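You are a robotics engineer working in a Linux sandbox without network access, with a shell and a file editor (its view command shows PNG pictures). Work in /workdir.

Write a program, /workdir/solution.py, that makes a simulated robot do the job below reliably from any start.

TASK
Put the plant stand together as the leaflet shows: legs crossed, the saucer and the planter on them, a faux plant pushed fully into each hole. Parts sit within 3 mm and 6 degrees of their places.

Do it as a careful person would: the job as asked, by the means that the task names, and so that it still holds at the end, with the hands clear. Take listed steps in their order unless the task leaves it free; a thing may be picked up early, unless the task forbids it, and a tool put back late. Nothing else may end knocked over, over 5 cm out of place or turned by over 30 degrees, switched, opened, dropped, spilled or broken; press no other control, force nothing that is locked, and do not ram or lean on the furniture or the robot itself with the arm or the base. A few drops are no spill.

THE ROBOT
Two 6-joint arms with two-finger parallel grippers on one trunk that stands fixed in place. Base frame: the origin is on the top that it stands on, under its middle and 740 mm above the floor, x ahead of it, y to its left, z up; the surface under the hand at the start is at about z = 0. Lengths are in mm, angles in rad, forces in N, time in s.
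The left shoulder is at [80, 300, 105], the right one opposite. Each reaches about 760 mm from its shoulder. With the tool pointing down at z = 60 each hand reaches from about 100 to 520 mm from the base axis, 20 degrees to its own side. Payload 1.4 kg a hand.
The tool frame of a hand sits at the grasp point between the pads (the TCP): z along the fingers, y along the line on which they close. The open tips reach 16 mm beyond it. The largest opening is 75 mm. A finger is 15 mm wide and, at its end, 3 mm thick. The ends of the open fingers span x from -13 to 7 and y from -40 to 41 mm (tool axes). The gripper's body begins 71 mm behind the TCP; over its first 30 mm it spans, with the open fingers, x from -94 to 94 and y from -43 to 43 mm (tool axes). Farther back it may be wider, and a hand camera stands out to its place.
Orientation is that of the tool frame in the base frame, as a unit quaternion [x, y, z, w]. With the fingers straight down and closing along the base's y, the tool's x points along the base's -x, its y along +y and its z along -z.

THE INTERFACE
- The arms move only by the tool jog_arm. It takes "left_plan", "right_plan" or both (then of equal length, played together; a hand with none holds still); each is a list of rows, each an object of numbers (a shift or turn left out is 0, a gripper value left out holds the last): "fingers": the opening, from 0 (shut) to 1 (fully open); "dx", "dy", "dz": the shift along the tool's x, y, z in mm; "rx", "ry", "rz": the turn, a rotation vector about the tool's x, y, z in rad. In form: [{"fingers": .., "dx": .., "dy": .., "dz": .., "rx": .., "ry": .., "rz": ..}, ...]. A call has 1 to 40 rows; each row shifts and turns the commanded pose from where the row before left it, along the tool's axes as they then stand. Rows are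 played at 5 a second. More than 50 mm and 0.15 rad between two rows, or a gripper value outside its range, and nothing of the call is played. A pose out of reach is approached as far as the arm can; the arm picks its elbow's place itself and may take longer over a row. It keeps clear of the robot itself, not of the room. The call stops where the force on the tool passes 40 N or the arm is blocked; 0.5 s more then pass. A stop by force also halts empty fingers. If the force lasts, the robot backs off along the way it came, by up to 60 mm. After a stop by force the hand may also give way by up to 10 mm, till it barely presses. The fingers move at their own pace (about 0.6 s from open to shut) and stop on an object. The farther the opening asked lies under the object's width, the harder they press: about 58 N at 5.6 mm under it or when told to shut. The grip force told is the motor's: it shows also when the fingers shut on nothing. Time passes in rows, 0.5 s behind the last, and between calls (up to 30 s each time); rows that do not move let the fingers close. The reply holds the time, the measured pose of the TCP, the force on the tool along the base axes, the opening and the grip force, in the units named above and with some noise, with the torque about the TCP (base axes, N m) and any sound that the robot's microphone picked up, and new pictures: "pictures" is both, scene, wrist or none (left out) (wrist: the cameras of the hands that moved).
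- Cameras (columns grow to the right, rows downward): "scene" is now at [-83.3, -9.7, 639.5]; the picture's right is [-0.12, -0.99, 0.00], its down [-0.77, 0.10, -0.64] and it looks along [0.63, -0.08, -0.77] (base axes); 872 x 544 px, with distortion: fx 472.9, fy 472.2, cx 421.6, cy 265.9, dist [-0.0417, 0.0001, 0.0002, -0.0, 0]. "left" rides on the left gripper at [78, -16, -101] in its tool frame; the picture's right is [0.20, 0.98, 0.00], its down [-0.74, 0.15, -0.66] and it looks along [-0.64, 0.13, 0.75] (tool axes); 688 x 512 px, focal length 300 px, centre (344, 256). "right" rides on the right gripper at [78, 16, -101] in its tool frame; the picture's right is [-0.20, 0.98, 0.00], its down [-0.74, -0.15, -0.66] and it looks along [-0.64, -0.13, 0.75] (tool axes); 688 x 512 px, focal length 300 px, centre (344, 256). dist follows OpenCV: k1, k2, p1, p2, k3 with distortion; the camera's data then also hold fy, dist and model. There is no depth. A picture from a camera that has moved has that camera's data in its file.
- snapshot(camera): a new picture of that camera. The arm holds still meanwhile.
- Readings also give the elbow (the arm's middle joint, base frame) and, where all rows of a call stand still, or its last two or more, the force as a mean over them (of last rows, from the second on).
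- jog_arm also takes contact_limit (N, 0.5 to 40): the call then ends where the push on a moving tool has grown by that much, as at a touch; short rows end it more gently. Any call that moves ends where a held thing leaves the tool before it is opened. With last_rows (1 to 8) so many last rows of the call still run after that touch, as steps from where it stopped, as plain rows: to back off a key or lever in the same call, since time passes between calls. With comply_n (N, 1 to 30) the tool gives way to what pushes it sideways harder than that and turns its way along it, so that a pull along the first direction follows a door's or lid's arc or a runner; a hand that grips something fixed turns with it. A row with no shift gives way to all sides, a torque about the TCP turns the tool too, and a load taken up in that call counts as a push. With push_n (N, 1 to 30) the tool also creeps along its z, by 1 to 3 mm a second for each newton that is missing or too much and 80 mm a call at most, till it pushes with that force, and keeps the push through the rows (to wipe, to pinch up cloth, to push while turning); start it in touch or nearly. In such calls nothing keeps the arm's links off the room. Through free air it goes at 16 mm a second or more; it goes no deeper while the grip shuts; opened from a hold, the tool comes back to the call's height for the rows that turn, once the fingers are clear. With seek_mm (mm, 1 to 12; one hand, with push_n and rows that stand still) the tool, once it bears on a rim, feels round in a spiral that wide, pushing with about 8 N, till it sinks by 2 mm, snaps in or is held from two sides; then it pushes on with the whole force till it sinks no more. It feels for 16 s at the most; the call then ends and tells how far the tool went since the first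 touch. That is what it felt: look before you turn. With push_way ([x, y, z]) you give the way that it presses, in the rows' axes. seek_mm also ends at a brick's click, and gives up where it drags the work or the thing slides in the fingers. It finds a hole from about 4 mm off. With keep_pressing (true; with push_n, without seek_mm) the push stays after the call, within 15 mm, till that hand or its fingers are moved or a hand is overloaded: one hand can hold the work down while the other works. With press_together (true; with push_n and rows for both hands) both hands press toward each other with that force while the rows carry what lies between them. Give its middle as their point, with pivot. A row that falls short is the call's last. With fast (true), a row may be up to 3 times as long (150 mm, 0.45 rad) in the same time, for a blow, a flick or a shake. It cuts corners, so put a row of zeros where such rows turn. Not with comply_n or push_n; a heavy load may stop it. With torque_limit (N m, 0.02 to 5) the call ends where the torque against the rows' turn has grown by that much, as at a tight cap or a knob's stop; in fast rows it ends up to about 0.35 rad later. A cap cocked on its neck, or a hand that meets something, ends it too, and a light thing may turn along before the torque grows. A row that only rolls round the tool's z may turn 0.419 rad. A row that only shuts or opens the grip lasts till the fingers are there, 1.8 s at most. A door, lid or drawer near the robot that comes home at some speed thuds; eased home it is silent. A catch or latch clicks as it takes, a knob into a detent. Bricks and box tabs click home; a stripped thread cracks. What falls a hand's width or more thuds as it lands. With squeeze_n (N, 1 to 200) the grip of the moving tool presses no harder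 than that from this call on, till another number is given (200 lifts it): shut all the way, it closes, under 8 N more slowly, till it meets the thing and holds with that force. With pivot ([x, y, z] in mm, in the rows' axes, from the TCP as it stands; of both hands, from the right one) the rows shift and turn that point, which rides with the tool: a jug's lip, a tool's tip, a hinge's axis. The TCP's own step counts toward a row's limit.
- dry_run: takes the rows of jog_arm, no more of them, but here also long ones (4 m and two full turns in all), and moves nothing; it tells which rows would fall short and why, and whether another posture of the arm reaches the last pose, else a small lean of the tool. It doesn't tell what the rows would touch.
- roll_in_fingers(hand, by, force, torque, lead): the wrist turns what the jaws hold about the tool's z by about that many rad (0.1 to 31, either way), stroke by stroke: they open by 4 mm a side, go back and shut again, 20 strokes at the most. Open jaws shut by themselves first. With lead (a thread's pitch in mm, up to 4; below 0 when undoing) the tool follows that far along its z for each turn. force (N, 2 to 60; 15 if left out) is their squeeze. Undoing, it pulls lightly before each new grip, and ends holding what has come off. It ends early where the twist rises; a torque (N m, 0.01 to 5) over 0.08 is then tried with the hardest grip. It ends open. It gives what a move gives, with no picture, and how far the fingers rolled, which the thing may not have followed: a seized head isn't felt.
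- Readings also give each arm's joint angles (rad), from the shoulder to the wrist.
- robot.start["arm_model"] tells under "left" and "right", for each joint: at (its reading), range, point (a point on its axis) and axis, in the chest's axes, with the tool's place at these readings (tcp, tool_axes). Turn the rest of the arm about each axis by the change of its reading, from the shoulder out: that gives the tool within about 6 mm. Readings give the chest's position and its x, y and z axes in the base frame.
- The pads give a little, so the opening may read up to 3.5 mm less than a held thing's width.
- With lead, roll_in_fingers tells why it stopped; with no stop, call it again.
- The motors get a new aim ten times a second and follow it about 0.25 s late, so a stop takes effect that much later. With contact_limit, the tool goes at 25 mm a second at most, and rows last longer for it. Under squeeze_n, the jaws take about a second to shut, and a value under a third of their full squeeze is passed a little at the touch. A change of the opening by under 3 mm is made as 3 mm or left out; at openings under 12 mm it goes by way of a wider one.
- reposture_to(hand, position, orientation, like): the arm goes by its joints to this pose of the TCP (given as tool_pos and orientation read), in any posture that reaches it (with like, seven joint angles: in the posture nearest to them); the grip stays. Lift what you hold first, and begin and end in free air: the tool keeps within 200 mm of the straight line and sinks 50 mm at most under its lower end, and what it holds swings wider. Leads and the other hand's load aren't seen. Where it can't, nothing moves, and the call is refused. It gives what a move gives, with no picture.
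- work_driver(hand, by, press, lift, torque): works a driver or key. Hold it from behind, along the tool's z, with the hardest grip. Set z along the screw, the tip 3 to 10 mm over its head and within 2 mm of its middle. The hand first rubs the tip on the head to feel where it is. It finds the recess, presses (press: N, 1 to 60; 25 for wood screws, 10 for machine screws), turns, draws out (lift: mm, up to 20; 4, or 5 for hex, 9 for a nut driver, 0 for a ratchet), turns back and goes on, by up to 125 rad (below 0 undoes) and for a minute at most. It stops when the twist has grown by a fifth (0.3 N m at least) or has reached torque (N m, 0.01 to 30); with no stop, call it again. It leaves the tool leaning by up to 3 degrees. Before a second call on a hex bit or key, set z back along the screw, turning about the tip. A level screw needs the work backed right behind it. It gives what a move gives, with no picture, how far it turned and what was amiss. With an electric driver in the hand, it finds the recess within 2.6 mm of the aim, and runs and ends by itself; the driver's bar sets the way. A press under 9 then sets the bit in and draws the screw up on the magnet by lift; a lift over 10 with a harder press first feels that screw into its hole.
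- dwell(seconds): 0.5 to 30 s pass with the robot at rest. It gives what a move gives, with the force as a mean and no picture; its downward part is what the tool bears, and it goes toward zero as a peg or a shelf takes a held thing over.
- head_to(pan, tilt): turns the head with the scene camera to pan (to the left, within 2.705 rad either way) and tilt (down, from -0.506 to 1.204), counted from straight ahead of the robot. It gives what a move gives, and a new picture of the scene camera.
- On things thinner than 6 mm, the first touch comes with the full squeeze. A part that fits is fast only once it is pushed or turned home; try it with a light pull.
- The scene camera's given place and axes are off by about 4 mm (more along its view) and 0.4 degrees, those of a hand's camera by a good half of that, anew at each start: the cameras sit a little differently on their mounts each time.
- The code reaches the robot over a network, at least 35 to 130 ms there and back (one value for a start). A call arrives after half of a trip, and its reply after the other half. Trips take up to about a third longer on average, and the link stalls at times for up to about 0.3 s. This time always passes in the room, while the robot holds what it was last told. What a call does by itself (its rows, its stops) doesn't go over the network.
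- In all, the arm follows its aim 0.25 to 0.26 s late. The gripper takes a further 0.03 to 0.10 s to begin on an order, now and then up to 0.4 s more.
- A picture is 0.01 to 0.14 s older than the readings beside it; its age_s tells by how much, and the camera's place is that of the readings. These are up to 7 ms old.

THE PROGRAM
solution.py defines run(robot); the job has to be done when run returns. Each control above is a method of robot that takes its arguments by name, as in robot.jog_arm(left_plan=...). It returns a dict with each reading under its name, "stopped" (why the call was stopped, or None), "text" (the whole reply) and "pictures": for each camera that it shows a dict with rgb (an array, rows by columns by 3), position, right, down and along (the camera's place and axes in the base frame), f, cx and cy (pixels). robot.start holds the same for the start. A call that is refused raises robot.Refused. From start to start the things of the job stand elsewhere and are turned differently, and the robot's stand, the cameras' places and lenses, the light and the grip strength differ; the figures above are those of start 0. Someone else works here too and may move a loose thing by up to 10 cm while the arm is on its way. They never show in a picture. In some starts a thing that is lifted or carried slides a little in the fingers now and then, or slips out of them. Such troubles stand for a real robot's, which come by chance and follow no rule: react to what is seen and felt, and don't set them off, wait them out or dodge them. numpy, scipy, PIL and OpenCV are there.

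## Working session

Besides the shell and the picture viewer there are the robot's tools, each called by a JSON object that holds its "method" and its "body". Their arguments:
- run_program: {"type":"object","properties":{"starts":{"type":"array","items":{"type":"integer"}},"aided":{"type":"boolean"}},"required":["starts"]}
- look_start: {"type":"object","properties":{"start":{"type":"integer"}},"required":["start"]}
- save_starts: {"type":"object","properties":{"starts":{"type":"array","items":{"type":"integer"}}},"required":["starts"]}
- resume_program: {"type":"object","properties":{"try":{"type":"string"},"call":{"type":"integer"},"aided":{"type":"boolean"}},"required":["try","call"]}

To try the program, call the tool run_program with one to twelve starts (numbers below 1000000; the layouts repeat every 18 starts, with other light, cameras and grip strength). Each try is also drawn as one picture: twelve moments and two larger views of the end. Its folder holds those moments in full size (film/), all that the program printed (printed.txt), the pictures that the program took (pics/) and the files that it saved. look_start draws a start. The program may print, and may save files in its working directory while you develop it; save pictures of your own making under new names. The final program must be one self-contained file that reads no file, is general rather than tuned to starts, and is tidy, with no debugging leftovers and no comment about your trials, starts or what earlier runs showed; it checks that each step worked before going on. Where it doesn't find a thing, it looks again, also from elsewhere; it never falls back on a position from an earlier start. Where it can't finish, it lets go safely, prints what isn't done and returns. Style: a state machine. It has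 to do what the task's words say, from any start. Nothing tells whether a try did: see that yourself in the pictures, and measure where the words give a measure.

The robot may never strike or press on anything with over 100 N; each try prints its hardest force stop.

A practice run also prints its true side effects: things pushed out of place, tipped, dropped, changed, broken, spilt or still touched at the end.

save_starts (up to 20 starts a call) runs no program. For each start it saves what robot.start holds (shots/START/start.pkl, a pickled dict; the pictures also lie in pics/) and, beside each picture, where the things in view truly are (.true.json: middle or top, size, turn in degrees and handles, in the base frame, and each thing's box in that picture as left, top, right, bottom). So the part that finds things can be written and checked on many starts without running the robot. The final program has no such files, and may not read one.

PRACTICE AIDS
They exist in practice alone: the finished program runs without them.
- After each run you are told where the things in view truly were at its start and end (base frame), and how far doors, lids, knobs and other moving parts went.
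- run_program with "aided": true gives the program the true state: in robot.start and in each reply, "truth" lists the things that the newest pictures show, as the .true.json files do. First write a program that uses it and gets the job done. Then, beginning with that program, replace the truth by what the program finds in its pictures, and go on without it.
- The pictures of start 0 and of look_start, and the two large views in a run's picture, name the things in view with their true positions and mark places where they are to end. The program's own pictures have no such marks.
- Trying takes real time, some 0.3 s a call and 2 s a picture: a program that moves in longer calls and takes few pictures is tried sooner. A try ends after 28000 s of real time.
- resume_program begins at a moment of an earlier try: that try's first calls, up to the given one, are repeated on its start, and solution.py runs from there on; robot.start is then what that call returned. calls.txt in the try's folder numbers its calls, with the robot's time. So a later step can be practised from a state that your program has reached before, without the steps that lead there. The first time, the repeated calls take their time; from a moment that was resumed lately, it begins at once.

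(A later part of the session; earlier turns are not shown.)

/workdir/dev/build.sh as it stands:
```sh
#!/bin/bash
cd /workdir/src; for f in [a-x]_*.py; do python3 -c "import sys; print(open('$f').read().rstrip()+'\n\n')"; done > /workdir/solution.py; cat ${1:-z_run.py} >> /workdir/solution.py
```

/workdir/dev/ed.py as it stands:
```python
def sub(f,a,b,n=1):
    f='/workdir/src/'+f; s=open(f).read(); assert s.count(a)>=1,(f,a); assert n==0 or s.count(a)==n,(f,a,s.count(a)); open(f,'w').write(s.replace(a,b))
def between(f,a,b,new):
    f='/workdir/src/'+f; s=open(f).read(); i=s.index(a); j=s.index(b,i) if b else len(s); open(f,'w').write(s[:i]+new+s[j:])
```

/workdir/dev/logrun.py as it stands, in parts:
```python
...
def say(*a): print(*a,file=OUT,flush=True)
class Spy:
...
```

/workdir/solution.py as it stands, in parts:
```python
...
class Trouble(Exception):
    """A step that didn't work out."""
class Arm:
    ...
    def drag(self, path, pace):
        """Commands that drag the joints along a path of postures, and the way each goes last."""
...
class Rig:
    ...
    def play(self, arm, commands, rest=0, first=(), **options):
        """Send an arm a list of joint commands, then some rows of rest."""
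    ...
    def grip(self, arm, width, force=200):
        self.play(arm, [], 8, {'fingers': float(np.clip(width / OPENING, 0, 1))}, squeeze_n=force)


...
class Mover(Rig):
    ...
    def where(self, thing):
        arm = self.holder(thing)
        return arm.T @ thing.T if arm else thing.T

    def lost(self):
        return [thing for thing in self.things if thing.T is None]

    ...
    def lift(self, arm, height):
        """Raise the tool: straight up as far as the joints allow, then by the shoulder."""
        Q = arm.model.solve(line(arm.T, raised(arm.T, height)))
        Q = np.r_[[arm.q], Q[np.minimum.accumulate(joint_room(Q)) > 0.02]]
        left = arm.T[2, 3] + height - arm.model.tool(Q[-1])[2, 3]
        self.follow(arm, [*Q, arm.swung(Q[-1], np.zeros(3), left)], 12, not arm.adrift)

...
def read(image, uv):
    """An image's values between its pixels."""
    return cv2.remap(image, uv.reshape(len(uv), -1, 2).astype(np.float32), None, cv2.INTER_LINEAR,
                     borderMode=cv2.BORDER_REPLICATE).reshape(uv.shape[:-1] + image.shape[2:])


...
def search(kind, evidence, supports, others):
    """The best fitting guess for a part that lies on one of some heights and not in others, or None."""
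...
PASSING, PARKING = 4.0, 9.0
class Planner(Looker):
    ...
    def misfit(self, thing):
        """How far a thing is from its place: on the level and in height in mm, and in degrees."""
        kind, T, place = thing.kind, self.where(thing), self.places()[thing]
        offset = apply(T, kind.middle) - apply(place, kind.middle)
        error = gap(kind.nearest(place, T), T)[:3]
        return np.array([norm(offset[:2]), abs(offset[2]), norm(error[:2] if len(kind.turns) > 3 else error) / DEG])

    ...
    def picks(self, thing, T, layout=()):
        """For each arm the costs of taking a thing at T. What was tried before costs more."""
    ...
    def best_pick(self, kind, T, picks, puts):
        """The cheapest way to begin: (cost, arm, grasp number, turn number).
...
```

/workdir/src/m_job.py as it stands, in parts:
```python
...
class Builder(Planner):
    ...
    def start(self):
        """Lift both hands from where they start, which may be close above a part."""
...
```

```bash
cd /workdir/dev; export OMP_NUM_THREADS=1 OPENBLAS_NUM_THREADS=1; python3 - <<'E'
from ed import *
between('m_job.py',"        for spare in (1, 0.65, 0.35):","        if np.isinf(cost) or len","""        options = []
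        for spare in (1, 0.65, 0.35):
            if not options or options[-1][0] > PARKING:
                cost, *way = self.best_pick(thing.kind, thing.T, self.picks(thing, thing.T, (), spare), puts)
                options.append((cost + 4 * (1 - spare), spare, *way))
        cost, spare, self.arm, self.hold, spin = min(options, key=lambda option: option[0])
""")
E
cat > dropper.py <<'E'
import os,re,zlib
class Dropper(Logged):
    plan={}; phase=None
    def skim(s,arm,goal):
        s.phase='low'; super().skim(arm,goal); s.phase='high'
    def watch(s): s.phase=None; super().watch()
    def follow(s,arm,path,pace,free=True):
        k=s.things.index(arm.held) if arm.held else None
        if s.phase and k in s.plan and (s.plan[k][0]==s.phase or s.phase=='high'):
            rows,_=arm.drag(path,pace); n=max(int(len(rows)*s.plan.pop(k)[1]),1); ph,s.phase=s.phase,None
            s.play(arm,rows[:n]); say('  DROP',arm.held.kind.name,ph,n,len(rows),s.where(arm.held)[:3,3])
            s.play(arm,rows[n:n+2],5,{'fingers':min(1,(arm.width+14)/75)}); s.lift(arm,20); s.grip(arm,0); arm.width=0; raise Trouble('dropped')
        super().follow(arm,path,pace,free)
def run(robot):
    m=re.search(r'start(\d+)',os.getcwd()); n=int(m.group(1)) if m else zlib.crc32(robot.start['pictures']['scene']['rgb'].tobytes()); r=np.random.default_rng(n)
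    b=Dropper(Spy(robot)); ph=lambda:('high' if r.random()<.7 else 'low',r.uniform(.3,1))
    b.plan={1+n%3:ph(),int(r.integers(4,7)):ph()}; say('PLAN',os.getcwd(),b.plan)
    try: b.run()
    except Exception: traceback.print_exc(); say(traceback.format_exc())
    say('END',b.robot.clock,[(t.kind.name[:4],b.misfit(t)) for t in b.things] if not b.lost() else '')
E
cat logrun.py dropper.py > droprun.py; ./build.sh ../dev/droprun.py; python -c "import ast;ast.parse(open('/workdir/solution.py').read())"
cat > brief.py <<'E'
import sys,glob,re
for d in sorted(glob.glob(f'/workdir/runs/{sys.argv[1]}_start*'),key=lambda d:int(d.split('start')[1])):
    if len(sys.argv)>2 and d.split('start')[1] not in sys.argv[2:]: continue
    try: L=open(d+'/log.txt').read().split('\n')
    except OSError: print(d,'no log'); continue
    out=[]
    for l in L:
        w=l.split()
        if not w: continue
        if w[0] in('take_hold',): out.append(f'{w[3]}:{w[4]}')
        elif w[0] in('park','offer','back_off','survey','finish'): out.append(w[0]+(w[2][4:] if w[0] in('survey','finish') else ''))
        elif w[0]=='DROP': out.append('DROP'+l[l.index('['):].replace(' ',''  ).replace('.','.')[:0]+' '+' '.join(l[l.index('['):].split()))
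        elif w[0]=='TROUBLE': out.append('!'+l[l.index('(')+2:-2][:70]) if 'dropped' not in l else 0
        elif w[0]=='located' and len(out): out.append('{'+' '.join(w[1:])+'}')
        elif w[0] in('END','Traceback'): out.append(' '.join(w[:2]))
    print(d.split('/')[-1],' '.join(out),'\n')
E
```

```text
(no output)
```

{"method": "run_program", "body": {"starts": [21,24,25,26,28,30,31,32,33,35], "aided": true}}

```text
start 21: the program ran to its end; ended at 247 s after 92 calls; force stops 0; side effects: none; picture: runs/025_start21/film.png
truly, at the start (base frame, mm): crossing leg frame middle [428.0, -97.0, 69.0], turned 0.0 degrees; gilt saucer middle [261.0, 337.0, 14.0], turned 4.0 degrees; white planter middle [445.0, 398.0, 47.0], turned 51.0 degrees; faux cactus middle [470.0, -56.0, 21.0], turned 130.0 degrees; faux succulent middle [216.0, -229.0, 29.0], turned -108.0 degrees; faux succulent middle [196.0, -125.0, 29.0], turned -53.0 degrees; notched leg frame middle [368.0, 103.0, 69.0], turned -90.0 degrees; planter project board middle [368.0, 103.0, 15.0], turned -90.0 degrees; plant stand leaflet middle [638.0, 362.0, 133.0], turned -90.0 degrees
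truly, at the end (base frame, mm): crossing leg frame middle [528.0, -4.0, 14.0], turned 137.0 degrees; gilt saucer middle [261.0, 337.0, 14.0], turned 4.0 degrees; white planter middle [445.0, 398.0, 47.0], turned 51.0 degrees; faux cactus middle [478.0, -67.0, 21.0], turned 131.0 degrees; faux succulent middle [216.0, -229.0, 29.0], turned -108.0 degrees; faux succulent middle [196.0, -125.0, 29.0], turned -53.0 degrees; notched leg frame middle [363.0, 103.0, 69.0], turned -94.0 degrees; planter project board middle [368.0, 103.0, 15.0], turned -90.0 degrees; plant stand leaflet middle [638.0, 362.0, 133.0], turned -90.0 degrees
carry: dropped
approach: the crossing leg frame has moved
Not in place: crossing leg frame, saucer, planter, succulent, succulent, cactus

start 24: the program ran to its end; ended at 231 s after 81 calls; force stops 0; side effects: none; picture: runs/025_start24/film.png
truly, at the start (base frame, mm): crossing leg frame middle [428.0, -97.0, 69.0], turned 0.0 degrees; gilt saucer middle [289.0, 321.0, 14.0], turned 72.0 degrees; white planter middle [457.0, 216.0, 47.0], turned 101.0 degrees; faux cactus middle [357.0, -16.0, 21.0], turned 115.0 degrees; faux succulent middle [145.0, -206.0, 29.0], turned 110.0 degrees; faux succulent middle [165.0, -80.0, 29.0], turned 83.0 degrees; notched leg frame middle [368.0, 103.0, 69.0], turned -90.0 degrees; planter project board middle [368.0, 103.0, 15.0], turned -90.0 degrees; plant stand leaflet middle [647.0, 291.0, 133.0], turned -89.0 degrees
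truly, at the end (base frame, mm): crossing leg frame middle [386.0, -11.0, 69.0], turned -1.0 degrees; gilt saucer middle [289.0, 321.0, 14.0], turned 72.0 degrees; white planter middle [457.0, 216.0, 47.0], turned 101.0 degrees; faux cactus middle [348.0, -10.0, 21.0], turned 122.0 degrees; faux succulent middle [145.0, -206.0, 29.0], turned 110.0 degrees; faux succulent middle [165.0, -80.0, 29.0], turned 83.0 degrees; notched leg frame middle [368.0, 103.0, 69.0], turned -90.0 degrees; planter project board middle [368.0, 103.0, 15.0], turned -90.0 degrees; plant stand leaflet middle [647.0, 291.0, 133.0], turned -89.0 degrees
carry: dropped
Not in place: crossing leg frame, saucer, planter, succulent, succulent, cactus

start 25: the program ran to its end; ended at 942 s after 413 calls; force stops 0; side effects: none; picture: runs/025_start25/film.png
truly, at the start (base frame, mm): crossing leg frame middle [428.0, -297.0, 69.0], turned 0.0 degrees; gilt saucer middle [278.0, 107.0, 14.0], turned 38.0 degrees; white planter middle [448.0, 118.0, 47.0], turned -90.0 degrees; faux cactus middle [319.0, -98.0, 21.0], turned 36.0 degrees; faux succulent middle [225.0, -324.0, 35.0], turned 83.0 degrees; notched leg frame middle [368.0, -97.0, 69.0], turned -90.0 degrees; planter project board middle [368.0, -97.0, 15.0], turned -90.0 degrees; plant stand leaflet middle [649.0, 178.0, 133.0], turned -91.0 degrees
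truly, at the end (base frame, mm): crossing leg frame middle [368.0, -98.0, 69.0], turned 0.0 degrees; gilt saucer middle [367.0, -98.0, 80.0], turned 16.0 degrees; white planter middle [366.0, -98.0, 117.0], turned -91.0 degrees; faux cactus middle [286.0, -38.0, 21.0], turned 34.0 degrees; faux succulent middle [352.0, -121.0, 151.0], turned -162.0 degrees; faux succulent middle [337.0, -66.0, 27.0], turned 127.0 degrees; notched leg frame middle [368.0, -97.0, 69.0], turned -90.0 degrees; planter project board middle [368.0, -97.0, 15.0], turned -90.0 degrees; plant stand leaflet middle [649.0, 178.0, 133.0], turned -91.0 degrees
approach: the cactus is not where it was
carry: dropped
park: the succulent is not where it was
carry: dropped
Not in place: succulent, cactus

start 26: the program ran to its end; ended at 762 s after 351 calls; force stops 0; side effects: none; picture: runs/025_start26/film.png
truly, at the start (base frame, mm): crossing leg frame middle [378.0, -147.0, 69.0], turned 0.0 degrees; gilt saucer middle [238.0, 228.0, 14.0], turned -90.0 degrees; white planter middle [398.0, 268.0, 47.0], turned -90.0 degrees; faux cactus middle [220.0, 94.0, 21.0], turned 54.0 degrees; faux succulent middle [148.0, -178.0, 27.0], turned 50.0 degrees; faux succulent middle [221.0, -253.0, 29.0], turned 91.0 degrees; plant stand leaflet middle [594.0, 285.0, 133.0], turned -90.0 degrees; notched leg frame middle [318.0, 53.0, 69.0], turned -90.0 degrees; planter project board middle [318.0, 53.0, 15.0], turned -90.0 degrees
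truly, at the end (base frame, mm): crossing leg frame middle [318.0, 53.0, 69.0], turned 0.0 degrees; gilt saucer middle [317.0, 53.0, 80.0], turned -131.0 degrees; white planter middle [317.0, 52.0, 117.0], turned 149.0 degrees; faux cactus middle [406.0, -210.0, 21.0], turned -110.0 degrees; faux succulent middle [280.0, 88.0, 34.0], turned -121.0 degrees; faux succulent middle [303.0, 28.0, 151.0], turned 87.0 degrees; notched leg frame middle [318.0, 53.0, 69.0], turned -90.0 degrees; plant stand leaflet middle [594.0, 285.0, 133.0], turned -90.0 degrees; planter project board middle [318.0, 53.0, 15.0], turned -90.0 degrees
carry: dropped
carry: dropped
Not in place: succulent, cactus

start 28: the program ran to its end; ended at 731 s after 332 calls; force stops 0; side effects: none; picture: runs/025_start28/film.png
truly, at the start (base frame, mm): crossing leg frame middle [428.0, -97.0, 69.0], turned 0.0 degrees; gilt saucer middle [288.0, 278.0, 14.0], turned -90.0 degrees; white planter middle [452.0, 378.0, 47.0], turned 36.0 degrees; faux cactus middle [511.0, 55.0, 21.0], turned -24.0 degrees; faux succulent middle [69.0, -93.0, 28.0], turned 105.0 degrees; faux succulent middle [243.0, -143.0, 35.0], turned -53.0 degrees; notched leg frame middle [368.0, 103.0, 69.0], turned -90.0 degrees; planter project board middle [368.0, 103.0, 15.0], turned -90.0 degrees; plant stand leaflet middle [638.0, 362.0, 133.0], turned -90.0 degrees
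truly, at the end (base frame, mm): crossing leg frame middle [369.0, 103.0, 69.0], turned 0.0 degrees; gilt saucer middle [368.0, 103.0, 80.0], turned -85.0 degrees; white planter middle [369.0, 102.0, 117.0], turned 29.0 degrees; faux cactus middle [458.0, 55.0, 21.0], turned 62.0 degrees; faux succulent middle [356.0, 127.0, 151.0], turned 132.0 degrees; faux succulent middle [355.0, 78.0, 151.0], turned 6.0 degrees; notched leg frame middle [368.0, 103.0, 69.0], turned -90.0 degrees; planter project board middle [368.0, 103.0, 15.0], turned -90.0 degrees; plant stand leaflet middle [638.0, 362.0, 133.0], turned -90.0 degrees
carry: dropped
carry: dropped
Not in place: cactus

start 30: the program ran to its end; ended at 765 s after 376 calls; force stops 0; side effects: none; picture: runs/025_start30/film.png
truly, at the start (base frame, mm): crossing leg frame middle [428.0, -97.0, 69.0], turned 0.0 degrees; gilt saucer middle [259.0, 291.0, 14.0], turned 15.0 degrees; white planter middle [448.0, 335.0, 47.0], turned 113.0 degrees; faux cactus middle [404.0, -35.0, 21.0], turned -121.0 degrees; faux succulent middle [271.0, -267.0, 29.0], turned 58.0 degrees; faux succulent middle [119.0, -106.0, 29.0], turned 144.0 degrees; notched leg frame middle [368.0, 103.0, 69.0], turned -90.0 degrees; planter project board middle [368.0, 103.0, 15.0], turned -90.0 degrees; plant stand leaflet middle [650.0, 356.0, 133.0], turned -90.0 degrees
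truly, at the end (base frame, mm): crossing leg frame middle [370.0, 103.0, 69.0], turned -9.0 degrees; gilt saucer middle [259.0, 291.0, 14.0], turned 15.0 degrees; white planter middle [448.0, 335.0, 47.0], turned 113.0 degrees; faux cactus middle [389.0, -166.0, 20.0], turned -87.0 degrees; faux succulent middle [271.0, -267.0, 29.0], turned 58.0 degrees; faux succulent middle [119.0, -106.0, 29.0], turned 144.0 degrees; notched leg frame middle [367.0, 103.0, 69.0], turned -99.0 degrees; planter project board middle [368.0, 103.0, 15.0], turned -90.0 degrees; plant stand leaflet middle [650.0, 356.0, 133.0], turned -90.0 degrees
carry: dropped
park: the crossing leg frame is not where it was
Not in place: crossing leg frame, saucer, planter, succulent, succulent, cactus

start 31: the program ran to its end; ended at 1132 s after 483 calls; force stops 0; side effects: none; picture: runs/025_start31/film.png
truly, at the start (base frame, mm): crossing leg frame middle [428.0, -97.0, 69.0], turned 0.0 degrees; gilt saucer middle [289.0, 354.0, 14.0], turned 75.0 degrees; white planter middle [433.0, 331.0, 47.0], turned 89.0 degrees; faux cactus middle [307.0, 108.0, 21.0], turned -16.0 degrees; faux succulent middle [144.0, -159.0, 29.0], turned -74.0 degrees; faux succulent middle [110.0, -73.0, 29.0], turned -101.0 degrees; notched leg frame middle [368.0, 103.0, 69.0], turned -90.0 degrees; planter project board middle [368.0, 103.0, 15.0], turned -90.0 degrees; plant stand leaflet middle [642.0, 348.0, 133.0], turned -91.0 degrees
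truly, at the end (base frame, mm): crossing leg frame middle [368.0, 104.0, 69.0], turned 0.0 degrees; gilt saucer middle [368.0, 103.0, 80.0], turned -64.0 degrees; white planter middle [368.0, 102.0, 117.0], turned 31.0 degrees; faux cactus middle [419.0, -20.0, 21.0], turned -77.0 degrees; faux succulent middle [353.0, 126.0, 151.0], turned -34.0 degrees; faux succulent middle [348.0, 287.0, 34.0], turned 116.0 degrees; notched leg frame middle [368.0, 104.0, 69.0], turned -90.0 degrees; planter project board middle [368.0, 103.0, 15.0], turned -90.0 degrees; plant stand leaflet middle [642.0, 348.0, 133.0], turned -91.0 degrees
take_hold: the left arm was stopped: stopped in row 9 (left hand): the held thing left the tool; the commanded pose is now the measured one
approach: the planter is not where it was
carry: dropped
carry: dropped
take_hold: the fingers missed the succulent
approach: the succulent has moved
approach: the succulent has moved
approach: the succulent has moved
approach: no free way for the right arm
approach: the succulent has moved
align: the succulent does not get to its place as it is held
approach: the succulent has moved
approach: the right arm was stopped: out of reach
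Not in place: succulent, cactus

start 32: the program ran to its end; ended at 841 s after 318 calls; force stops 0; side effects: none; picture: runs/025_start32/film.png
truly, at the start (base frame, mm): crossing leg frame middle [428.0, -97.0, 69.0], turned 0.0 degrees; gilt saucer middle [271.0, 289.0, 14.0], turned -109.0 degrees; white planter middle [448.0, 359.0, 47.0], turned -118.0 degrees; faux cactus middle [417.0, 15.0, 21.0], turned 120.0 degrees; faux succulent middle [255.0, -285.0, 29.0], turned 53.0 degrees; faux succulent middle [178.0, -167.0, 29.0], turned -23.0 degrees; notched leg frame middle [368.0, 103.0, 69.0], turned -90.0 degrees; planter project board middle [368.0, 103.0, 15.0], turned -90.0 degrees; plant stand leaflet middle [646.0, 402.0, 133.0], turned -91.0 degrees
truly, at the end (base frame, mm): crossing leg frame middle [367.0, 103.0, 69.0], turned 0.0 degrees; gilt saucer middle [366.0, 102.0, 80.0], turned -97.0 degrees; white planter middle [701.0, -213.0, 54.0], turned -81.0 degrees; faux cactus middle [399.0, 241.0, 21.0], turned 75.0 degrees; faux succulent middle [255.0, -285.0, 29.0], turned 53.0 degrees; faux succulent middle [178.0, -167.0, 29.0], turned -23.0 degrees; notched leg frame middle [367.0, 103.0, 69.0], turned -90.0 degrees; planter project board middle [368.0, 103.0, 15.0], turned -90.0 degrees; plant stand leaflet middle [646.0, 402.0, 133.0], turned -91.0 degrees
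carry: dropped
Not in place: planter, succulent, succulent, cactus

start 33: the program ran to its end; ended at 579 s after 244 calls; force stops 0; side effects: none; picture: runs/025_start33/film.png
truly, at the start (base frame, mm): crossing leg frame middle [428.0, -147.0, 69.0], turned 0.0 degrees; gilt saucer middle [244.0, 238.0, 14.0], turned -96.0 degrees; white planter middle [439.0, 305.0, 47.0], turned 135.0 degrees; faux cactus middle [463.0, 37.0, 21.0], turned 125.0 degrees; faux succulent middle [154.0, -156.0, 29.0], turned -64.0 degrees; faux succulent middle [227.0, -253.0, 29.0], turned -180.0 degrees; plant stand leaflet middle [641.0, 280.0, 133.0], turned -91.0 degrees; notched leg frame middle [368.0, 53.0, 69.0], turned -90.0 degrees; planter project board middle [368.0, 53.0, 15.0], turned -90.0 degrees
truly, at the end (base frame, mm): crossing leg frame middle [413.0, 47.0, 69.0], turned 6.0 degrees; gilt saucer middle [244.0, 238.0, 14.0], turned -96.0 degrees; white planter middle [439.0, 305.0, 47.0], turned 135.0 degrees; faux cactus middle [421.0, 198.0, 21.0], turned 64.0 degrees; faux succulent middle [154.0, -156.0, 29.0], turned -64.0 degrees; faux succulent middle [227.0, -253.0, 29.0], turned -180.0 degrees; notched leg frame middle [371.0, 49.0, 95.0], turned 90.0 degrees; plant stand leaflet middle [641.0, 280.0, 133.0], turned -91.0 degrees; planter project board middle [368.0, 53.0, 15.0], turned -90.0 degrees
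carry: dropped
Not in place: notched leg frame, crossing leg frame, saucer, planter, succulent, succulent, cactus

start 35: the program ran to its end; ended at 1100 s after 509 calls; force stops 0; side effects: none; picture: runs/025_start35/film.png
truly, at the start (base frame, mm): crossing leg frame middle [428.0, -97.0, 69.0], turned 0.0 degrees; gilt saucer middle [308.0, 318.0, 14.0], turned -175.0 degrees; white planter middle [448.0, 318.0, 47.0], turned -90.0 degrees; faux cactus middle [429.0, 110.0, 21.0], turned 146.0 degrees; faux succulent middle [135.0, -107.0, 29.0], turned -140.0 degrees; faux succulent middle [179.0, -216.0, 29.0], turned -75.0 degrees; notched leg frame middle [368.0, 103.0, 69.0], turned -90.0 degrees; plant stand leaflet middle [641.0, 324.0, 133.0], turned -93.0 degrees; planter project board middle [368.0, 103.0, 15.0], turned -90.0 degrees
truly, at the end (base frame, mm): crossing leg frame middle [368.0, 103.0, 69.0], turned 0.0 degrees; gilt saucer middle [368.0, 102.0, 80.0], turned 110.0 degrees; white planter middle [367.0, 102.0, 117.0], turned 32.0 degrees; faux cactus middle [395.0, 102.0, 171.0], turned 37.0 degrees; faux succulent middle [354.0, 77.0, 151.0], turned 144.0 degrees; faux succulent middle [353.0, 125.0, 151.0], turned -67.0 degrees; notched leg frame middle [368.0, 103.0, 69.0], turned -90.0 degrees; planter project board middle [368.0, 103.0, 15.0], turned -90.0 degrees; plant stand leaflet middle [641.0, 324.0, 133.0], turned -93.0 degrees
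carry: dropped
approach: the planter has moved
carry: the left arm was stopped: stopped in row 8 (left hand): the held thing left the tool; the commanded pose is now the measured one
take_hold: the left arm was stopped: stopped in row 9 (left hand): the held thing left the tool; the commanded pose is now the measured one
carry: dropped
The plant stand is put together.
```

```bash
cd /workdir/dev; python brief.py 025; head -1 ../runs/025_start21/log.txt; ls ../runs/025_start21 | head -30
```

```text
025_start21 cros:r DROP [ 23.9 -54.5 102.5] survey63 {cros [ 160.1 -106.4 7.5] t92} !the crossing leg frame has moved finish90 END 247.1 

025_start24 cros:l DROP [ 36.9 -108.1 105.9] survey61 {cros [ 18.2 -113.7 61.9] t0} finish81 END 230.3 

025_start25 !the cactus is not where it was survey46 {cact [-81.2 57.6 14.3] t90} cact:l park cros:r sauc:r DROP [-72.3 166.1 146.4] survey159 {sauc [-77.2 155.3 7.9] t2} sauc:r plan:r succ:r park !the succulent is not where it was survey286 {succ [-252.8 119. 21.4] t167} succ:r offer succ:l DROP [-63.2 84.6 225.4] survey352 {succ [-30.2 31.3 19.8] t97} succ:r finish410 END 941.6 

025_start26 cact:r park cros:r sauc:l plan:l DROP [ 60.3 150.1 146.8] survey163 {plan [ 65.3 148.7 41. ] t1} plan:l back_off succ:r offer succ:l DROP [-135.1 20.6 145.1] survey277 {succ [-37.8 35.4 27.8] t163} succ:r back_off finish348 END 762.1 

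025_start28 cros:r sauc:l DROP [ -1.5 -2.6 142.1] survey108 {sauc [-0.2 0.5 74.6] t0} plan:l back_off succ:r offer succ:l succ:r cact:r DROP [127.5 -52.6 246.3] survey313 {cact [ 89.9 -47.7 14.5] t90} finish332 END 730.5 

025_start30 cros:r DROP [ 26.1 -61.6 134.6] survey63 {cros [ 75.8 -63.8 76.9] t90} cact:r park cros:l park cros:l park cros:l park cros:l park !the crossing leg frame is not where it was survey215 {cros [ 55.5 -126.7 77.1] t90} cros:r back_off back_off back_off back_off back_off back_off back_off finish369 END 764.7 

025_start31 cact:l !the left arm was stopped: stopped in row 9 (left hand): the held thing survey58 {cact [-55.3 3.2 14.3] t90} cact:r park cros:l !the planter is not where it was survey161 {plan [ 66.2 149.7 41. ] t1} sauc:l DROP [-72.7 227.7 21.9] survey197 {sauc [-72.1 226.6 8.1] t2} sauc:l plan:l succ:l succ:r DROP [-41.8 -35.1 165.8] survey361 {succ [-364.4 34.2 22.5] t11} succ:r !the fingers missed the succulent !the succulent has moved !the succulent has moved !the succulent has moved !no free way for the right arm !the succulent has moved succ:l !the succulent does not get to its place as it is held park !the succulent has moved !the right arm was stopped: out of reach finish481 END 1131.6 

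025_start32 cact:r park cact:l park cros:l sauc:l plan:l DROP [ 29.1 62.6 139.2] survey193 {plan --} survey213 {plan --} survey245 {plan --} survey281 {plan --} survey318 finish318 END 840.5 

025_start33 cact:l park cros:r DROP [ 74. 8.9 111.4] survey94 {notc [-73.4 0.1 8.2] t91 | cros --} survey114 {cros [45.7 -4.3 62.3] t0} notc:l back_off back_off back_off back_off back_off back_off back_off finish237 END 579.0 

025_start35 cact:l park cros:l sauc:l back_off plan:l DROP [ 2.3 120. 150.3] survey176 {plan [ 0.2 176.3 53.8] t86} !the planter has moved plan:l park plan:l !the left arm was stopped: stopped in row 8 (left hand): the held thing survey242 {plan [ 27.1 248.4 40.8] t1} plan:l back_off succ:l succ:r cact:l !the left arm was stopped: stopped in row 9 (left hand): the held thing survey415 {cact [-104.5 75.2 14.4] t90} cact:l DROP [-125.4 32.9 37.4] survey452 {cact [-100.6 75.4 14.5] t90} cact:l finish506 END 1099.9 

PLAN /workdir/runs/025_start21 {1: ('low', 0.7240929206996776), 5: ('high', 0.741500091111733)}
calls.txt
film
film.png
log.txt
look000.pkl
look001.pkl
look002.pkl
look003.pkl
look004.pkl
look005.pkl
pics
printed.txt
search000.pkl
search004.pkl
solution.py
```

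```bash
cd /workdir/runs; for f in 02[1-5]_start*/log.txt; do if grep -q "left the tool" $f; then echo "== $f"; grep -n -B4 "REPLY.*left the tool" $f | grep -v settle | cut -c1-170 | grep -v "^--" | tail -12; fi; done 2>/dev/null | head -120; head -c 1500 025_start35/calls.txt
```

```text
== 021_start11/log.txt
51-take_hold 320s call149 plan l w22.0 
52-decide 326s call151 plan l w3.8 
53-  look18 call153 ls 88 83 81 71 74 60 69 plan [ 76.4 219.4  91.2] t0.3 err[ 2.4  0.4 -1.8] yaw-1 t1
54-carry 326s call153 plan l w3.8 
55:   REPLY 154 ['clock: 330.4', "left joints allow a turn about the tool's z of: [1.571, -2.618]", 'heard: thud', 'stopped in row 10 (left hand): the held thing left the
== 021_start6/log.txt
47-take_hold 279s call130 sauc l w22.3 
48-decide 285s call132 sauc l w6.2 
49-  look16 call134 ls 82 81 89 87 80 0 0 sauc [-75.8 217.1  59.7] t3.2 err[ 0.2  0.1 -0.3] yaw-0 t3
50-carry 286s call134 sauc l w6.2 
51:   REPLY 135 ['clock: 289.9', "left joints allow a turn about the tool's z of: [2.967, -1.396]", 'stopped in row 9 (left hand): the held thing left the tool; the comma
== 023_start1/log.txt
113-  look40 call289 ls 84 76 54 14 0 46 0 succ [-258.2 -192.    43.9] t144.4 err[ 6.8 -1.  20.9] yaw-0 t0
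116-take_hold 611s call299 succ l w34.1 
117:   REPLY 300 ['clock: 612.5', "left joints allow a turn about the tool's z of: [3.142, -1.047]", 'stopped in row 1 (left hand): the held thing left the tool; the comm
== 023_start17/log.txt
10-take_hold 165s call53 notc r w40.0 
11-decide 170s call55 notc r w14.8 
12-  look2 call57 rs 63 36 72 84 78 76 0 notc [  64.  -197.6   81. ] t2.1 err[  64.  -197.6   18. ] yaw90 t0
13-carry 171s call57 notc r w14.8 
14:   REPLY 58 ['clock: 174.0', "right joints allow a turn about the tool's z of: [1.571, -2.618]", 'stopped in row 6 (right hand): the held thing left the tool; the comm
== 023_start3/log.txt
51-take_hold 302s call139 plan l w22.0 
52-decide 307s call141 plan l w2.8 
53-  look18 call143 ls 82 78 60 78 80 63 0 plan [ 64.2 290.3  44.5] t7.4 err[ 0.2  1.3 -0.5] yaw-0 t7
54-carry 308s call143 plan l w2.8 
55:   REPLY 144 ['clock: 313.5', "left joints allow a turn about the tool's z of: [1.92, -2.269]", 'stopped in row 22 (left hand): the held thing left the tool; the comma
== 023_start4/log.txt
10-take_hold 160s call54 cros l w39.9 
11-decide 164s call56 cros l w14.8 
12-  look2 call58 ls 90 74 38 35 0 75 0 cros [  57.1 -199.8   81.9] t2.9 err[1.1 0.2 6.9] yaw0 t0
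13-carry 165s call58 cros l w14.8 
14:   REPLY 59 ['clock: 168.1', "left joints allow a turn about the tool's z of: [2.967, -1.047]", 'stopped in row 5 (left hand): the held thing left the tool; the comman
== 023_start5/log.txt
49-take_hold 308s call143 sauc l w22.3 
50-decide 313s call145 sauc l w5.8 
51-  look17 call147 ls 91 82 82 80 0 0 67 sauc [-122.7  170.5   29.7] t1.5 err[ 0.3  0.5 -0.3] yaw-0 t2
52-carry 313s call147 sauc l w5.8 
53:   REPLY 148 ['clock: 315.8', "left joints allow a turn about the tool's z of: [1.571, -0.349]", 'stopped in row 6 (left hand): the held thing left the tool; the comma
== 023_start7/log.txt
135-take_hold 607s call333 plan r w22.1 
136-decide 613s call335 plan r w3.4 
137-  look50 call337 rs 0 72 52 81 29 0 0 plan [ 78.3 211.5  64.1] t3.3 err[ 0.3  0.5 -0.9] yaw0 t3
138-carry 613s call337 plan r w3.4 
139:   REPLY 338 ['clock: 616.8', "right joints allow a turn about the tool's z of: [1.571, -2.443]", 'stopped in row 9 (right hand): the held thing left the tool; the co
== 023_start9/log.txt
31-take_hold 230s call93 sauc r w22.3 
32-decide 236s call95 sauc r w5.6 
33-  look10 call97 rs 80 79 83 48 47 74 0 sauc [-103.9  176.2   24. ] t3.0 err[ 0.1  0.2 -0. ] yaw-0 t3
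34-carry 236s call97 sauc r w5.6 
35:   REPLY 98 ['clock: 239.7', "right joints allow a turn about the tool's z of: [1.222, -2.967]", 'stopped in row 8 (right hand): the held thing left the tool; the comm
== 025_start31/log.txt
8-  look1 call46 ls 89 85 65 48 81 69 82 cact [-60.8   4.6  13.8] t89.8 err[ 0.2 -0.4 -1.2] yaw-0 t90
11-take_hold 144s call53 cact l w48.0 
12:   REPLY 55 ['clock: 150.3', "left joints allow a turn about the tool's z of: [1.047, -3.316]", 'stopped in row 9 (left hand): the held thing left the tool; the comman
== 025_start35/log.txt
106-take_hold 511s call234 plan l w21.8 
107-decide 516s call236 plan l w3.8 
108-  look34 call238 ls 67 0 0 82 71 81 76 plan [ 27.4 214.3  63.3] t1.2 err[ 0.4 -0.7 -0.7] yaw0 t1
109-carry 517s call238 plan l w3.8 
110:   REPLY 240 ['clock: 522.8', "left joints allow a turn about the tool's z of: [2.269, -1.92]", 'stopped in row 8 (left hand): the held thing left the tool; the comma
190-  look64 call408 ls 73 83 71 0 0 0 86 cact [-109.6   69.9   15.1] t89.6 err[ 0.4 -0.1  0.1] yaw0 t90
193-take_hold 857s call410 cact l w47.8 
194:   REPLY 412 ['clock: 862.9', "left joints allow a turn about the tool's z of: [3.142, -1.047]", 'stopped in row 9 (left hand): the held thing left the tool; the comm
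1 4.0 s jog_arm
2 4.8 s reposture_to
3 8.4 s jog_arm
4 9.2 s reposture_to
5 11.6 s jog_arm
6 14.0 s jog_arm
7 16.7 s jog_arm
8 17.4 s jog_arm
9 22.5 s jog_arm
10 23.3 s jog_arm
11 31.0 s jog_arm
12 31.8 s jog_arm
13 34.9 s jog_arm
14 35.7 s jog_arm
15 42.6 s jog_arm
16 43.4 s jog_arm
17 48.5 s jog_arm
18 49.3 s jog_arm
19 52.2 s jog_arm
20 53.0 s jog_arm
21 61.7 s jog_arm
22 63.5 s jog_arm
23 64.2 s jog_arm
24 68.7 s jog_arm
25 72.2 s jog_arm
26 73.0 s jog_arm
27 76.6 s jog_arm
28 77.4 s jog_arm
29 83.9 s jog_arm
30 84.7 s jog_arm
31 90.8 s jog_arm
32 91.6 s jog_arm
33 95.1 s jog_arm
34 95.9 s jog_arm
35 101.6 s jog_arm
36 102.4 s jog_arm
37 105.9 s jog_arm
38 106.6 s jog_arm
39 111.3 s jog_arm
40 111.4 s snapshot
41 133.3 s jog_arm
42 137.4 s jog_arm
43 138.2 s jog_arm
44 138.3 s snapshot
45 140.9 s jog_arm
46 141.7 s jog_arm
47 141.8 s snapshot
48 143.7 s jog_arm
49 145.9 s jog_arm
50 147.3 s jog_arm
51 148.6 s jog_arm
52 152.0 s jog_arm
53 154.8 s jog_arm
54 155.6 s jog_arm
55 155.7 s snapshot
56 167.2 s jog_arm
57 168.3 s jog_arm
58 170.9 s jog_arm
59 172.3 s jog_arm
60 174.7 s jog_arm
61 177.1 s jog_arm
62 179.4 s jog_arm
63 182.4 s jog_arm
64 183.2 s jog_arm
65 183.3 s snapshot
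66 186.6 s jog_arm
67 191.7 s jog_arm
68 192.5 s jog_arm
69 192.5 s snapshot
70 194.9 s jog_arm
71 195.7 s jog_arm
72 195.8 s snapshot
73 197.6 s jog_arm
74 199.0 s jog_arm
75 201.2 s jog_arm
76 202.6 s jog_arm
77 204.0 s jog_arm
78 206.6 s jog_arm
79 209.3 s jog_arm
80 210.1 s jog_arm
81 210.2 s
```

```bash
cd /workdir/runs; grep -v settle 025_start30/log.txt | awk '/survey 1[5-9]|survey [4-9][0-9][0-9]s/{p=1} p' | cut -c1-210 | head -40; echo; grep -v settle 025_start21/log.txt | tail -9 | cut -c1-200
```

```text
survey 171s call63 cros r w0.0 
  look3 call82 lllsrrrss 94 -- 76 70 88 94 83 
  located cros [ 75.8 -63.8  76.9] t90
choose 222s call82 cros r w75.0 [99.2 14.4 90.5]
approach 222s call82 cact r w75.0 
  look4 call86 rs 91 90 64 70 87 77 81 cact [  32.5 -143.8   14. ] t89.4 err[ 0.5  0.2 -1. ] yaw0 t90
  look5 call89 rs 91 82 62 69 76 78 81 cact [  32.6 -143.9   14.1] t89.4 err[ 0.6  0.1 -0.9] yaw0 t90
take_hold 249s call92 cact r w47.9 
decide 256s call94 cact r w28.1 
  look6 call96 rs 90 71 62 69 77 77 79 cact [  32.1 -144.4   33.8] t89.2 err[ 0.1  0.6 -0.2] yaw0 t90
park 257s call96 cact r w28.1 
  look7 call105 rs 88 80 64 70 82 74 80 cact [  21.1 -268.6   14.1] t88.7 err[0.1 0.4 0.1] yaw-0 t90
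choose 276s call105 cact r w41.2 [262.4 150.   88.7]
approach 276s call105 cros l w75.0 
  look8 call111 ls 87 88 46 0 78 74 0 cros [ 75.1 -62.1  76.9] t90.4 err[ 0.1  1.9 -1.1] yaw29 t90
  look9 call114 ls 87 90 52 0 78 75 0 cros [ 75.  -63.3  76.2] t90.3 err[-0.   0.7 -1.8] yaw54 t90
take_hold 304s call121 cros l w39.9 
decide 309s call123 cros l w15.1 
  look10 call125 l?s 87 86 56 0 76 74 0 cros [ 75.9 -64.2 105.5] t89.4 err[ 0.9  0.8 -1.5] yaw12 t90
park 310s call125 cros l w15.1 
  look11 call133 ls 77 92 66 69 78 76 82 cros [ 79.6 103.4  77.1] t90.2 err[-0.4  0.4 -0.9] yaw77 t90
choose 329s call133 cros l w28.1 [133.4  14.6  96. ]
approach 329s call133 cros l w28.1 
  look12 call137 ls 78 92 67 67 79 77 83 cros [ 79.2 103.2  77. ] t90.2 err[-0.8  0.2 -1. ] yaw86 t90
  look13 call140 ls 81 92 66 69 79 76 81 cros [ 80.1 103.4  76.3] t90.1 err[ 0.1  0.4 -1.7] yaw-66 t90
take_hold 347s call147 cros l w40.1 
decide 352s call149 cros l w15.3 
  look14 call151 ls 79 91 64 72 78 76 84 cros [ 79.7 103.   99.1] t90.5 err[ 0.7  0.  -0.9] yaw12 t90
park 352s call151 cros l w15.3 
  look15 call159 ls 86 90 62 76 78 76 0 cros [ 39.  140.7  76.5] t90.5 err[ 1.   0.7 -1.5] yaw-86 t90
choose 371s call159 cros l w28.3 [148.1  14.   90.7]
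approach 371s call159 cros l w28.3 
  look16 call163 ls 86 90 65 81 78 76 0 cros [ 38.9 140.7  76.3] t90.3 err[ 0.9  0.7 -1.7] yaw-79 t90
  look17 call166 ls 86 91 60 85 78 76 0 cros [ 39.  139.9  76.5] t90.4 err[ 1.  -0.1 -1.5] yaw-84 t90
take_hold 389s call172 cros l w40.3 
decide 394s call174 cros l w15.3 
  look18 call176 ls 86 92 62 77 78 76 0 cros [ 37.8 140.3  98.9] t90.5 err[ 0.8  0.3 -1.1] yaw43 t90
park 395s call176 cros l w15.3 
  look19 call184 ls 87 91 64 77 78 75 0 cros [ 35.6 140.3  76.9] t90.5 err[ 0.6  0.3 -1.1] yaw-82 t90
choose 410s call184 cros l w28.3 [146.7  14.4  90.7]

choose 219s call82 cros r w75.0 [195.7  55.   98. ]
approach 219s call82 cros r w75.0 
  look4 call86 rs 0 69 68 71 68 72 0 cros [ 163.4 -105.9    4.6] t91.7 err[ 3.4  1.1 -3.4] yaw-1 t92
  look5 call89 rs 64 68 70 65 64 67 0 cros [ 164.8 -105.9    3.5] t93.4 err[ 4.8  1.1 -4.5] yaw-0 t92
  TROUBLE Trouble('the crossing leg frame has moved')
recover 237s call89 cros r w40.0 
choose 239s call90 cros r w40.0 [199.5  59.   99.7]
finish 239s call90 cros l w75.0 
END 247.1 [('notc', array([4. , 0.1, 3.7])), ('cros', array([199.5,  59. ,  99.7])), ('sauc', array([256.1,  66. ,   1.6])), ('plan', array([306.8,  69.7,  24.6])), ('succ', array([381.2, 121.2,   1.1
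```

View /workdir/runs/025_start30/film.png

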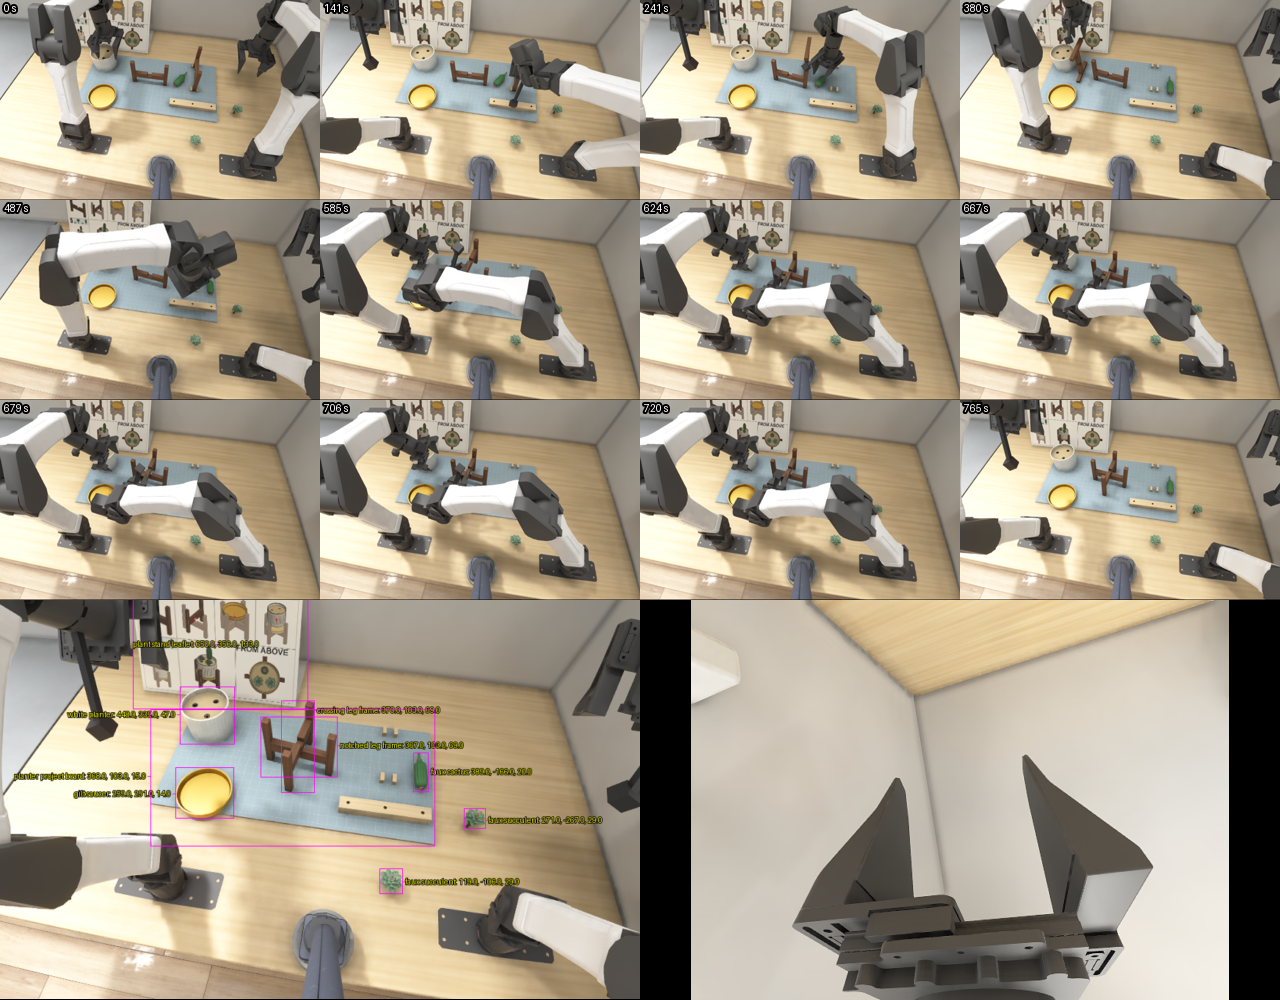

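```bash
cd /workdir/runs; awk '/^take_hold 5[0-9][0-9]s/{p=1} p' 025_start30/log.txt | cut -c1-230 | head -42; echo; awk '/^take_hold.*notc/{p=1} p' 025_start33/log.txt | grep -v settle| cut -c1-200 | head -12
```

```text
take_hold 560s call249 cros r w39.9 
decide 565s call251 cros r w15.3 
  look27 call253 rs 92 67 62 69 78 77 82 cros [  55.1 -129.3   98.7] t89.8 err[-15.9  -0.3  -0.3] yaw20 t91
carry 565s call253 cros r w15.3 
  look28 call259 rls 88 67 76 70 66 72 80 cros [ -2.5  -4.4 149. ] t0.2 err[ 0.5 -0.4 19. ] yaw-0 t180 | notc [-2.1 -2.2 62.6] t0.1 err[-0.1 -0.2 -0.4] yaw0 t0
align 589s call260 cros r w15.3 [ 1.2 32.8  1.8]
  look29 call262 rls 88 68 72 72 61 67 78 cros [-1.9 -2.5 95.6] t1.8 err[ 0.1 -0.5 19.6] yaw-0 t178 | notc [-1.8 -2.3 62.6] t0.1 err[ 0.2 -0.3 -0.4] yaw0 t0
lower 590s call262 cros r w15.3 [ 0.2 33.1  1.8]
seat 596s call264 cros r w15.3 [ 3.5 25.9  4.5]
  look30 call266 rls 89 67 78 69 68 60 82 cros [-1.3 -1.4 81.9] t0.5 err[ 0.7  0.6 18.9] yaw0 t180 | notc [-1.8 -1.7 62.6] t0.1 err[ 0.2  0.3 -0.4] yaw0 t0
  look31 call268 rls 90 67 74 72 63 63 82 cros [-1.3 -1.3 81.9] t0.5 err[ 0.7  0.7 18.9] yaw0 t180 | notc [-1.8 -1.6 62.6] t0.0 err[ 0.2  0.4 -0.4] yaw0 t0
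back_off 599s call268 cros r w15.3 [ 0.6 19.4  0.5]
align 603s call269 cros r w15.3 [ 0.6 30.1  1.4]
  look32 call271 rls 86 68 83 73 69 67 79 cros [-1.7 -1.1 92.5] t1.3 err[ 0.3 -0.1 19.5] yaw0 t179 | notc [-1.8 -1.1 62.7] t0.1 err[ 0.2 -0.1 -0.3] yaw0 t0
  settle [ 0.5 -0.6  0.  -0.1  0.5  4.7] 8 [-0.4 -0.6  0.  -0.3 -0.5  1.4]
  look33 call281 rls 87 64 77 71 61 58 78 cros [-1.5 -0.7 96.1] t2.2 err[ 0.5 -0.7 19.1] yaw0 t178 | notc [-1.7 -1.1 62.6] t0.0 err[ 0.3 -0.1 -0.4] yaw0 t0
lower 616s call281 cros r w15.3 [ 0.5 33.6  2.2]
seat 623s call283 cros r w15.3 [ 0.7 23.2  3.1]
  look34 call285 rls 88 67 79 69 66 57 82 cros [-1.9 -0.8 82.9] t0.9 err[ 0.1  0.2 18.9] yaw-0 t179 | notc [-1.9 -0.9 62.6] t0.0 err[ 0.1  0.1 -0.4] yaw0 t0
  look35 call287 rls 89 67 74 66 66 56 81 cros [-1.7 -0.8 83. ] t0.8 err[ 0.3  0.2 19. ] yaw-0 t179 | notc [-1.8 -1.  62.6] t0.0 err[ 0.2  0.  -0.4] yaw0 t0
back_off 625s call287 cros r w15.3 [ 0.2 20.5  0.9]
align 629s call288 cros r w15.3 [ 0.7 32.3  1.8]
  look36 call290 rls 86 67 81 72 64 58 78 cros [-1.9 -0.6 94.5] t1.8 err[-0.9 -0.6 19.5] yaw-0 t178 | notc [-1.9 -0.5 62.6] t0.0 err[ 0.1  0.5 -0.4] yaw0 t0
  settle [ 0.4  0.9 -0.1 -0.5  0.6  2.7] 8 [-0.5  0.2 -0.3 -0.3 -1.3  0.6]
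  look37 call300 rls 87 69 82 76 61 62 78 cros [-2.   1.1 96.6] t2.5 err[ 0.  -0.9 18.6] yaw-0 t177 | notc [-1.6 -1.  62.6] t0.1 err[ 0.4  0.  -0.4] yaw0 t0
  settle [-0.6  0.2 -0.4  0.1 -1.8  0.7] 3 [ 0.2  0.1 -0.4 -0.1  0.3  1. ]
  look38 call305 rls 86 66 82 69 61 66 81 cros [-2.  -0.8 96.2] t1.8 err[ 0.  -0.8 19.2] yaw-0 t178 | notc [-1.2 -0.8 62.7] t0.0 err[ 0.8  0.2 -0.3] yaw1 t0
lower 647s call305 cros r w15.3 [ 0.8 33.7  1.8]
back_off 651s call306 cros r w15.3 [ 0.8 25.3  0.9]
align 654s call307 cros r w15.3 [ 0.9 35.5  2.4]
  look39 call309 rls 86 65 78 71 65 62 78 cros [-1.4 -1.9 98.2] t2.5 err[-0.4 -0.9 19.2] yaw-0 t177 | notc [-1.5 -0.7 62.6] t0.0 err[ 0.5  0.3 -0.4] yaw0 t0
  settle [-0.5  0.5 -0.2 -0.4  1.4 -1. ] 2 [-0.8  0.1 -0.2 -0.3  0.4  0.9]
  look40 call313 rls 85 65 82 73 61 59 78 cros [-1.6 -0.8 96.6] t2.6 err[ 0.4 -0.8 18.6] yaw-0 t177 | notc [-1.4 -0.9 62.5] t0.0 err[ 0.6  0.1 -0.5] yaw0 t0
lower 659s call313 cros r w15.3 [ 0.2 34.1  2.6]
seat 666s call315 cros r w15.3 [ 1.  21.4  2. ]
  look41 call317 rls 88 67 76 66 54 60 83 cros [-0.8 -1.3 82.9] t0.9 err[ 0.2 -0.3 18.9] yaw-0 t179 | notc [-1.3 -0.8 62.6] t0.0 err[ 0.7  0.2 -0.4] yaw0 t0
  look42 call319 rls 87 69 73 69 59 62 82 cros [-0.8 -1.2 82.9] t0.9 err[ 0.2 -0.2 18.9] yaw-0 t179 | notc [-1.4 -0.7 62.6] t0.0 err[ 0.6  0.3 -0.4] yaw0 t0
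back_off 669s call319 cros r w15.3 [ 0.8 20.4  0.9]
align 673s call320 cros r w15.3 [ 1.3 39.5  3.5]
  look43 call322 rls 87 66 78 70 38 61 75 cros [ -0.2  -0.3 102.2] t3.4 err[-0.2 -1.3 19.2] yaw-0 t176 | notc [-1.  -0.1 62.7] t0.0 err[ 1.  -0.1 -0.3] yaw-0 t0
  settle [-1.4  1.   0.1 -1.2  0.1 -5. ] 3 [-0.3 -0.2 -0.3  0.1 -0.3 -0.2]
  look44 call327 rls 87 68 73 76 65 71 75 cros [-1.   0.5 97.6] t2.2 err[-0.  -0.5 19.6] yaw0 t178 | notc [-1.2  0.  62.6] t0.0 err[ 0.8  0.  -0.4] yaw-0 t0

take_hold 442s call158 notc l w40.2 
decide 448s call160 notc l w15.2 
  look11 call162 ls 90 0 60 0 72 87 0 notc [-73.6   0.7  31. ] t90.9 err[0.4 0.7 1. ] yaw0 t90
carry 448s call162 notc l w15.2 
  look12 call167 lrs 90 89 46 52 76 81 77 notc [ -2.2   2.5 145.1] t1.1 err[-0.2  0.5  0.1] yaw0 t2
align 472s call168 notc l w15.2 [ 1.2 26.5  3.6]
  look13 call170 lrs 86 87 50 67 78 81 77 notc [-0.8 -0.6 88.9] t3.4 err[ 0.2  0.4 -0.1] yaw-0 t3
  look14 call175 lrs 90 89 50 65 76 81 77 notc [ 0.8 -0.9 97.8] t5.5 err[ 0.8  1.1 -0.2] yaw0 t6
lower 479s call175 notc l w15.2 [ 1.2 35.3  5.5]
back_off 482s call176 notc l w15.2 [ 4.4 26.7  4.8]
align 484s call177 notc l w15.2 [ 4.2 31.7  5.5]
  look15 call179 lrs 92 86 47 66 78 81 82 notc [ 2.5 -3.5 94.3] t5.5 err[0.5 0.5 0.3] yaw0 t5
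```

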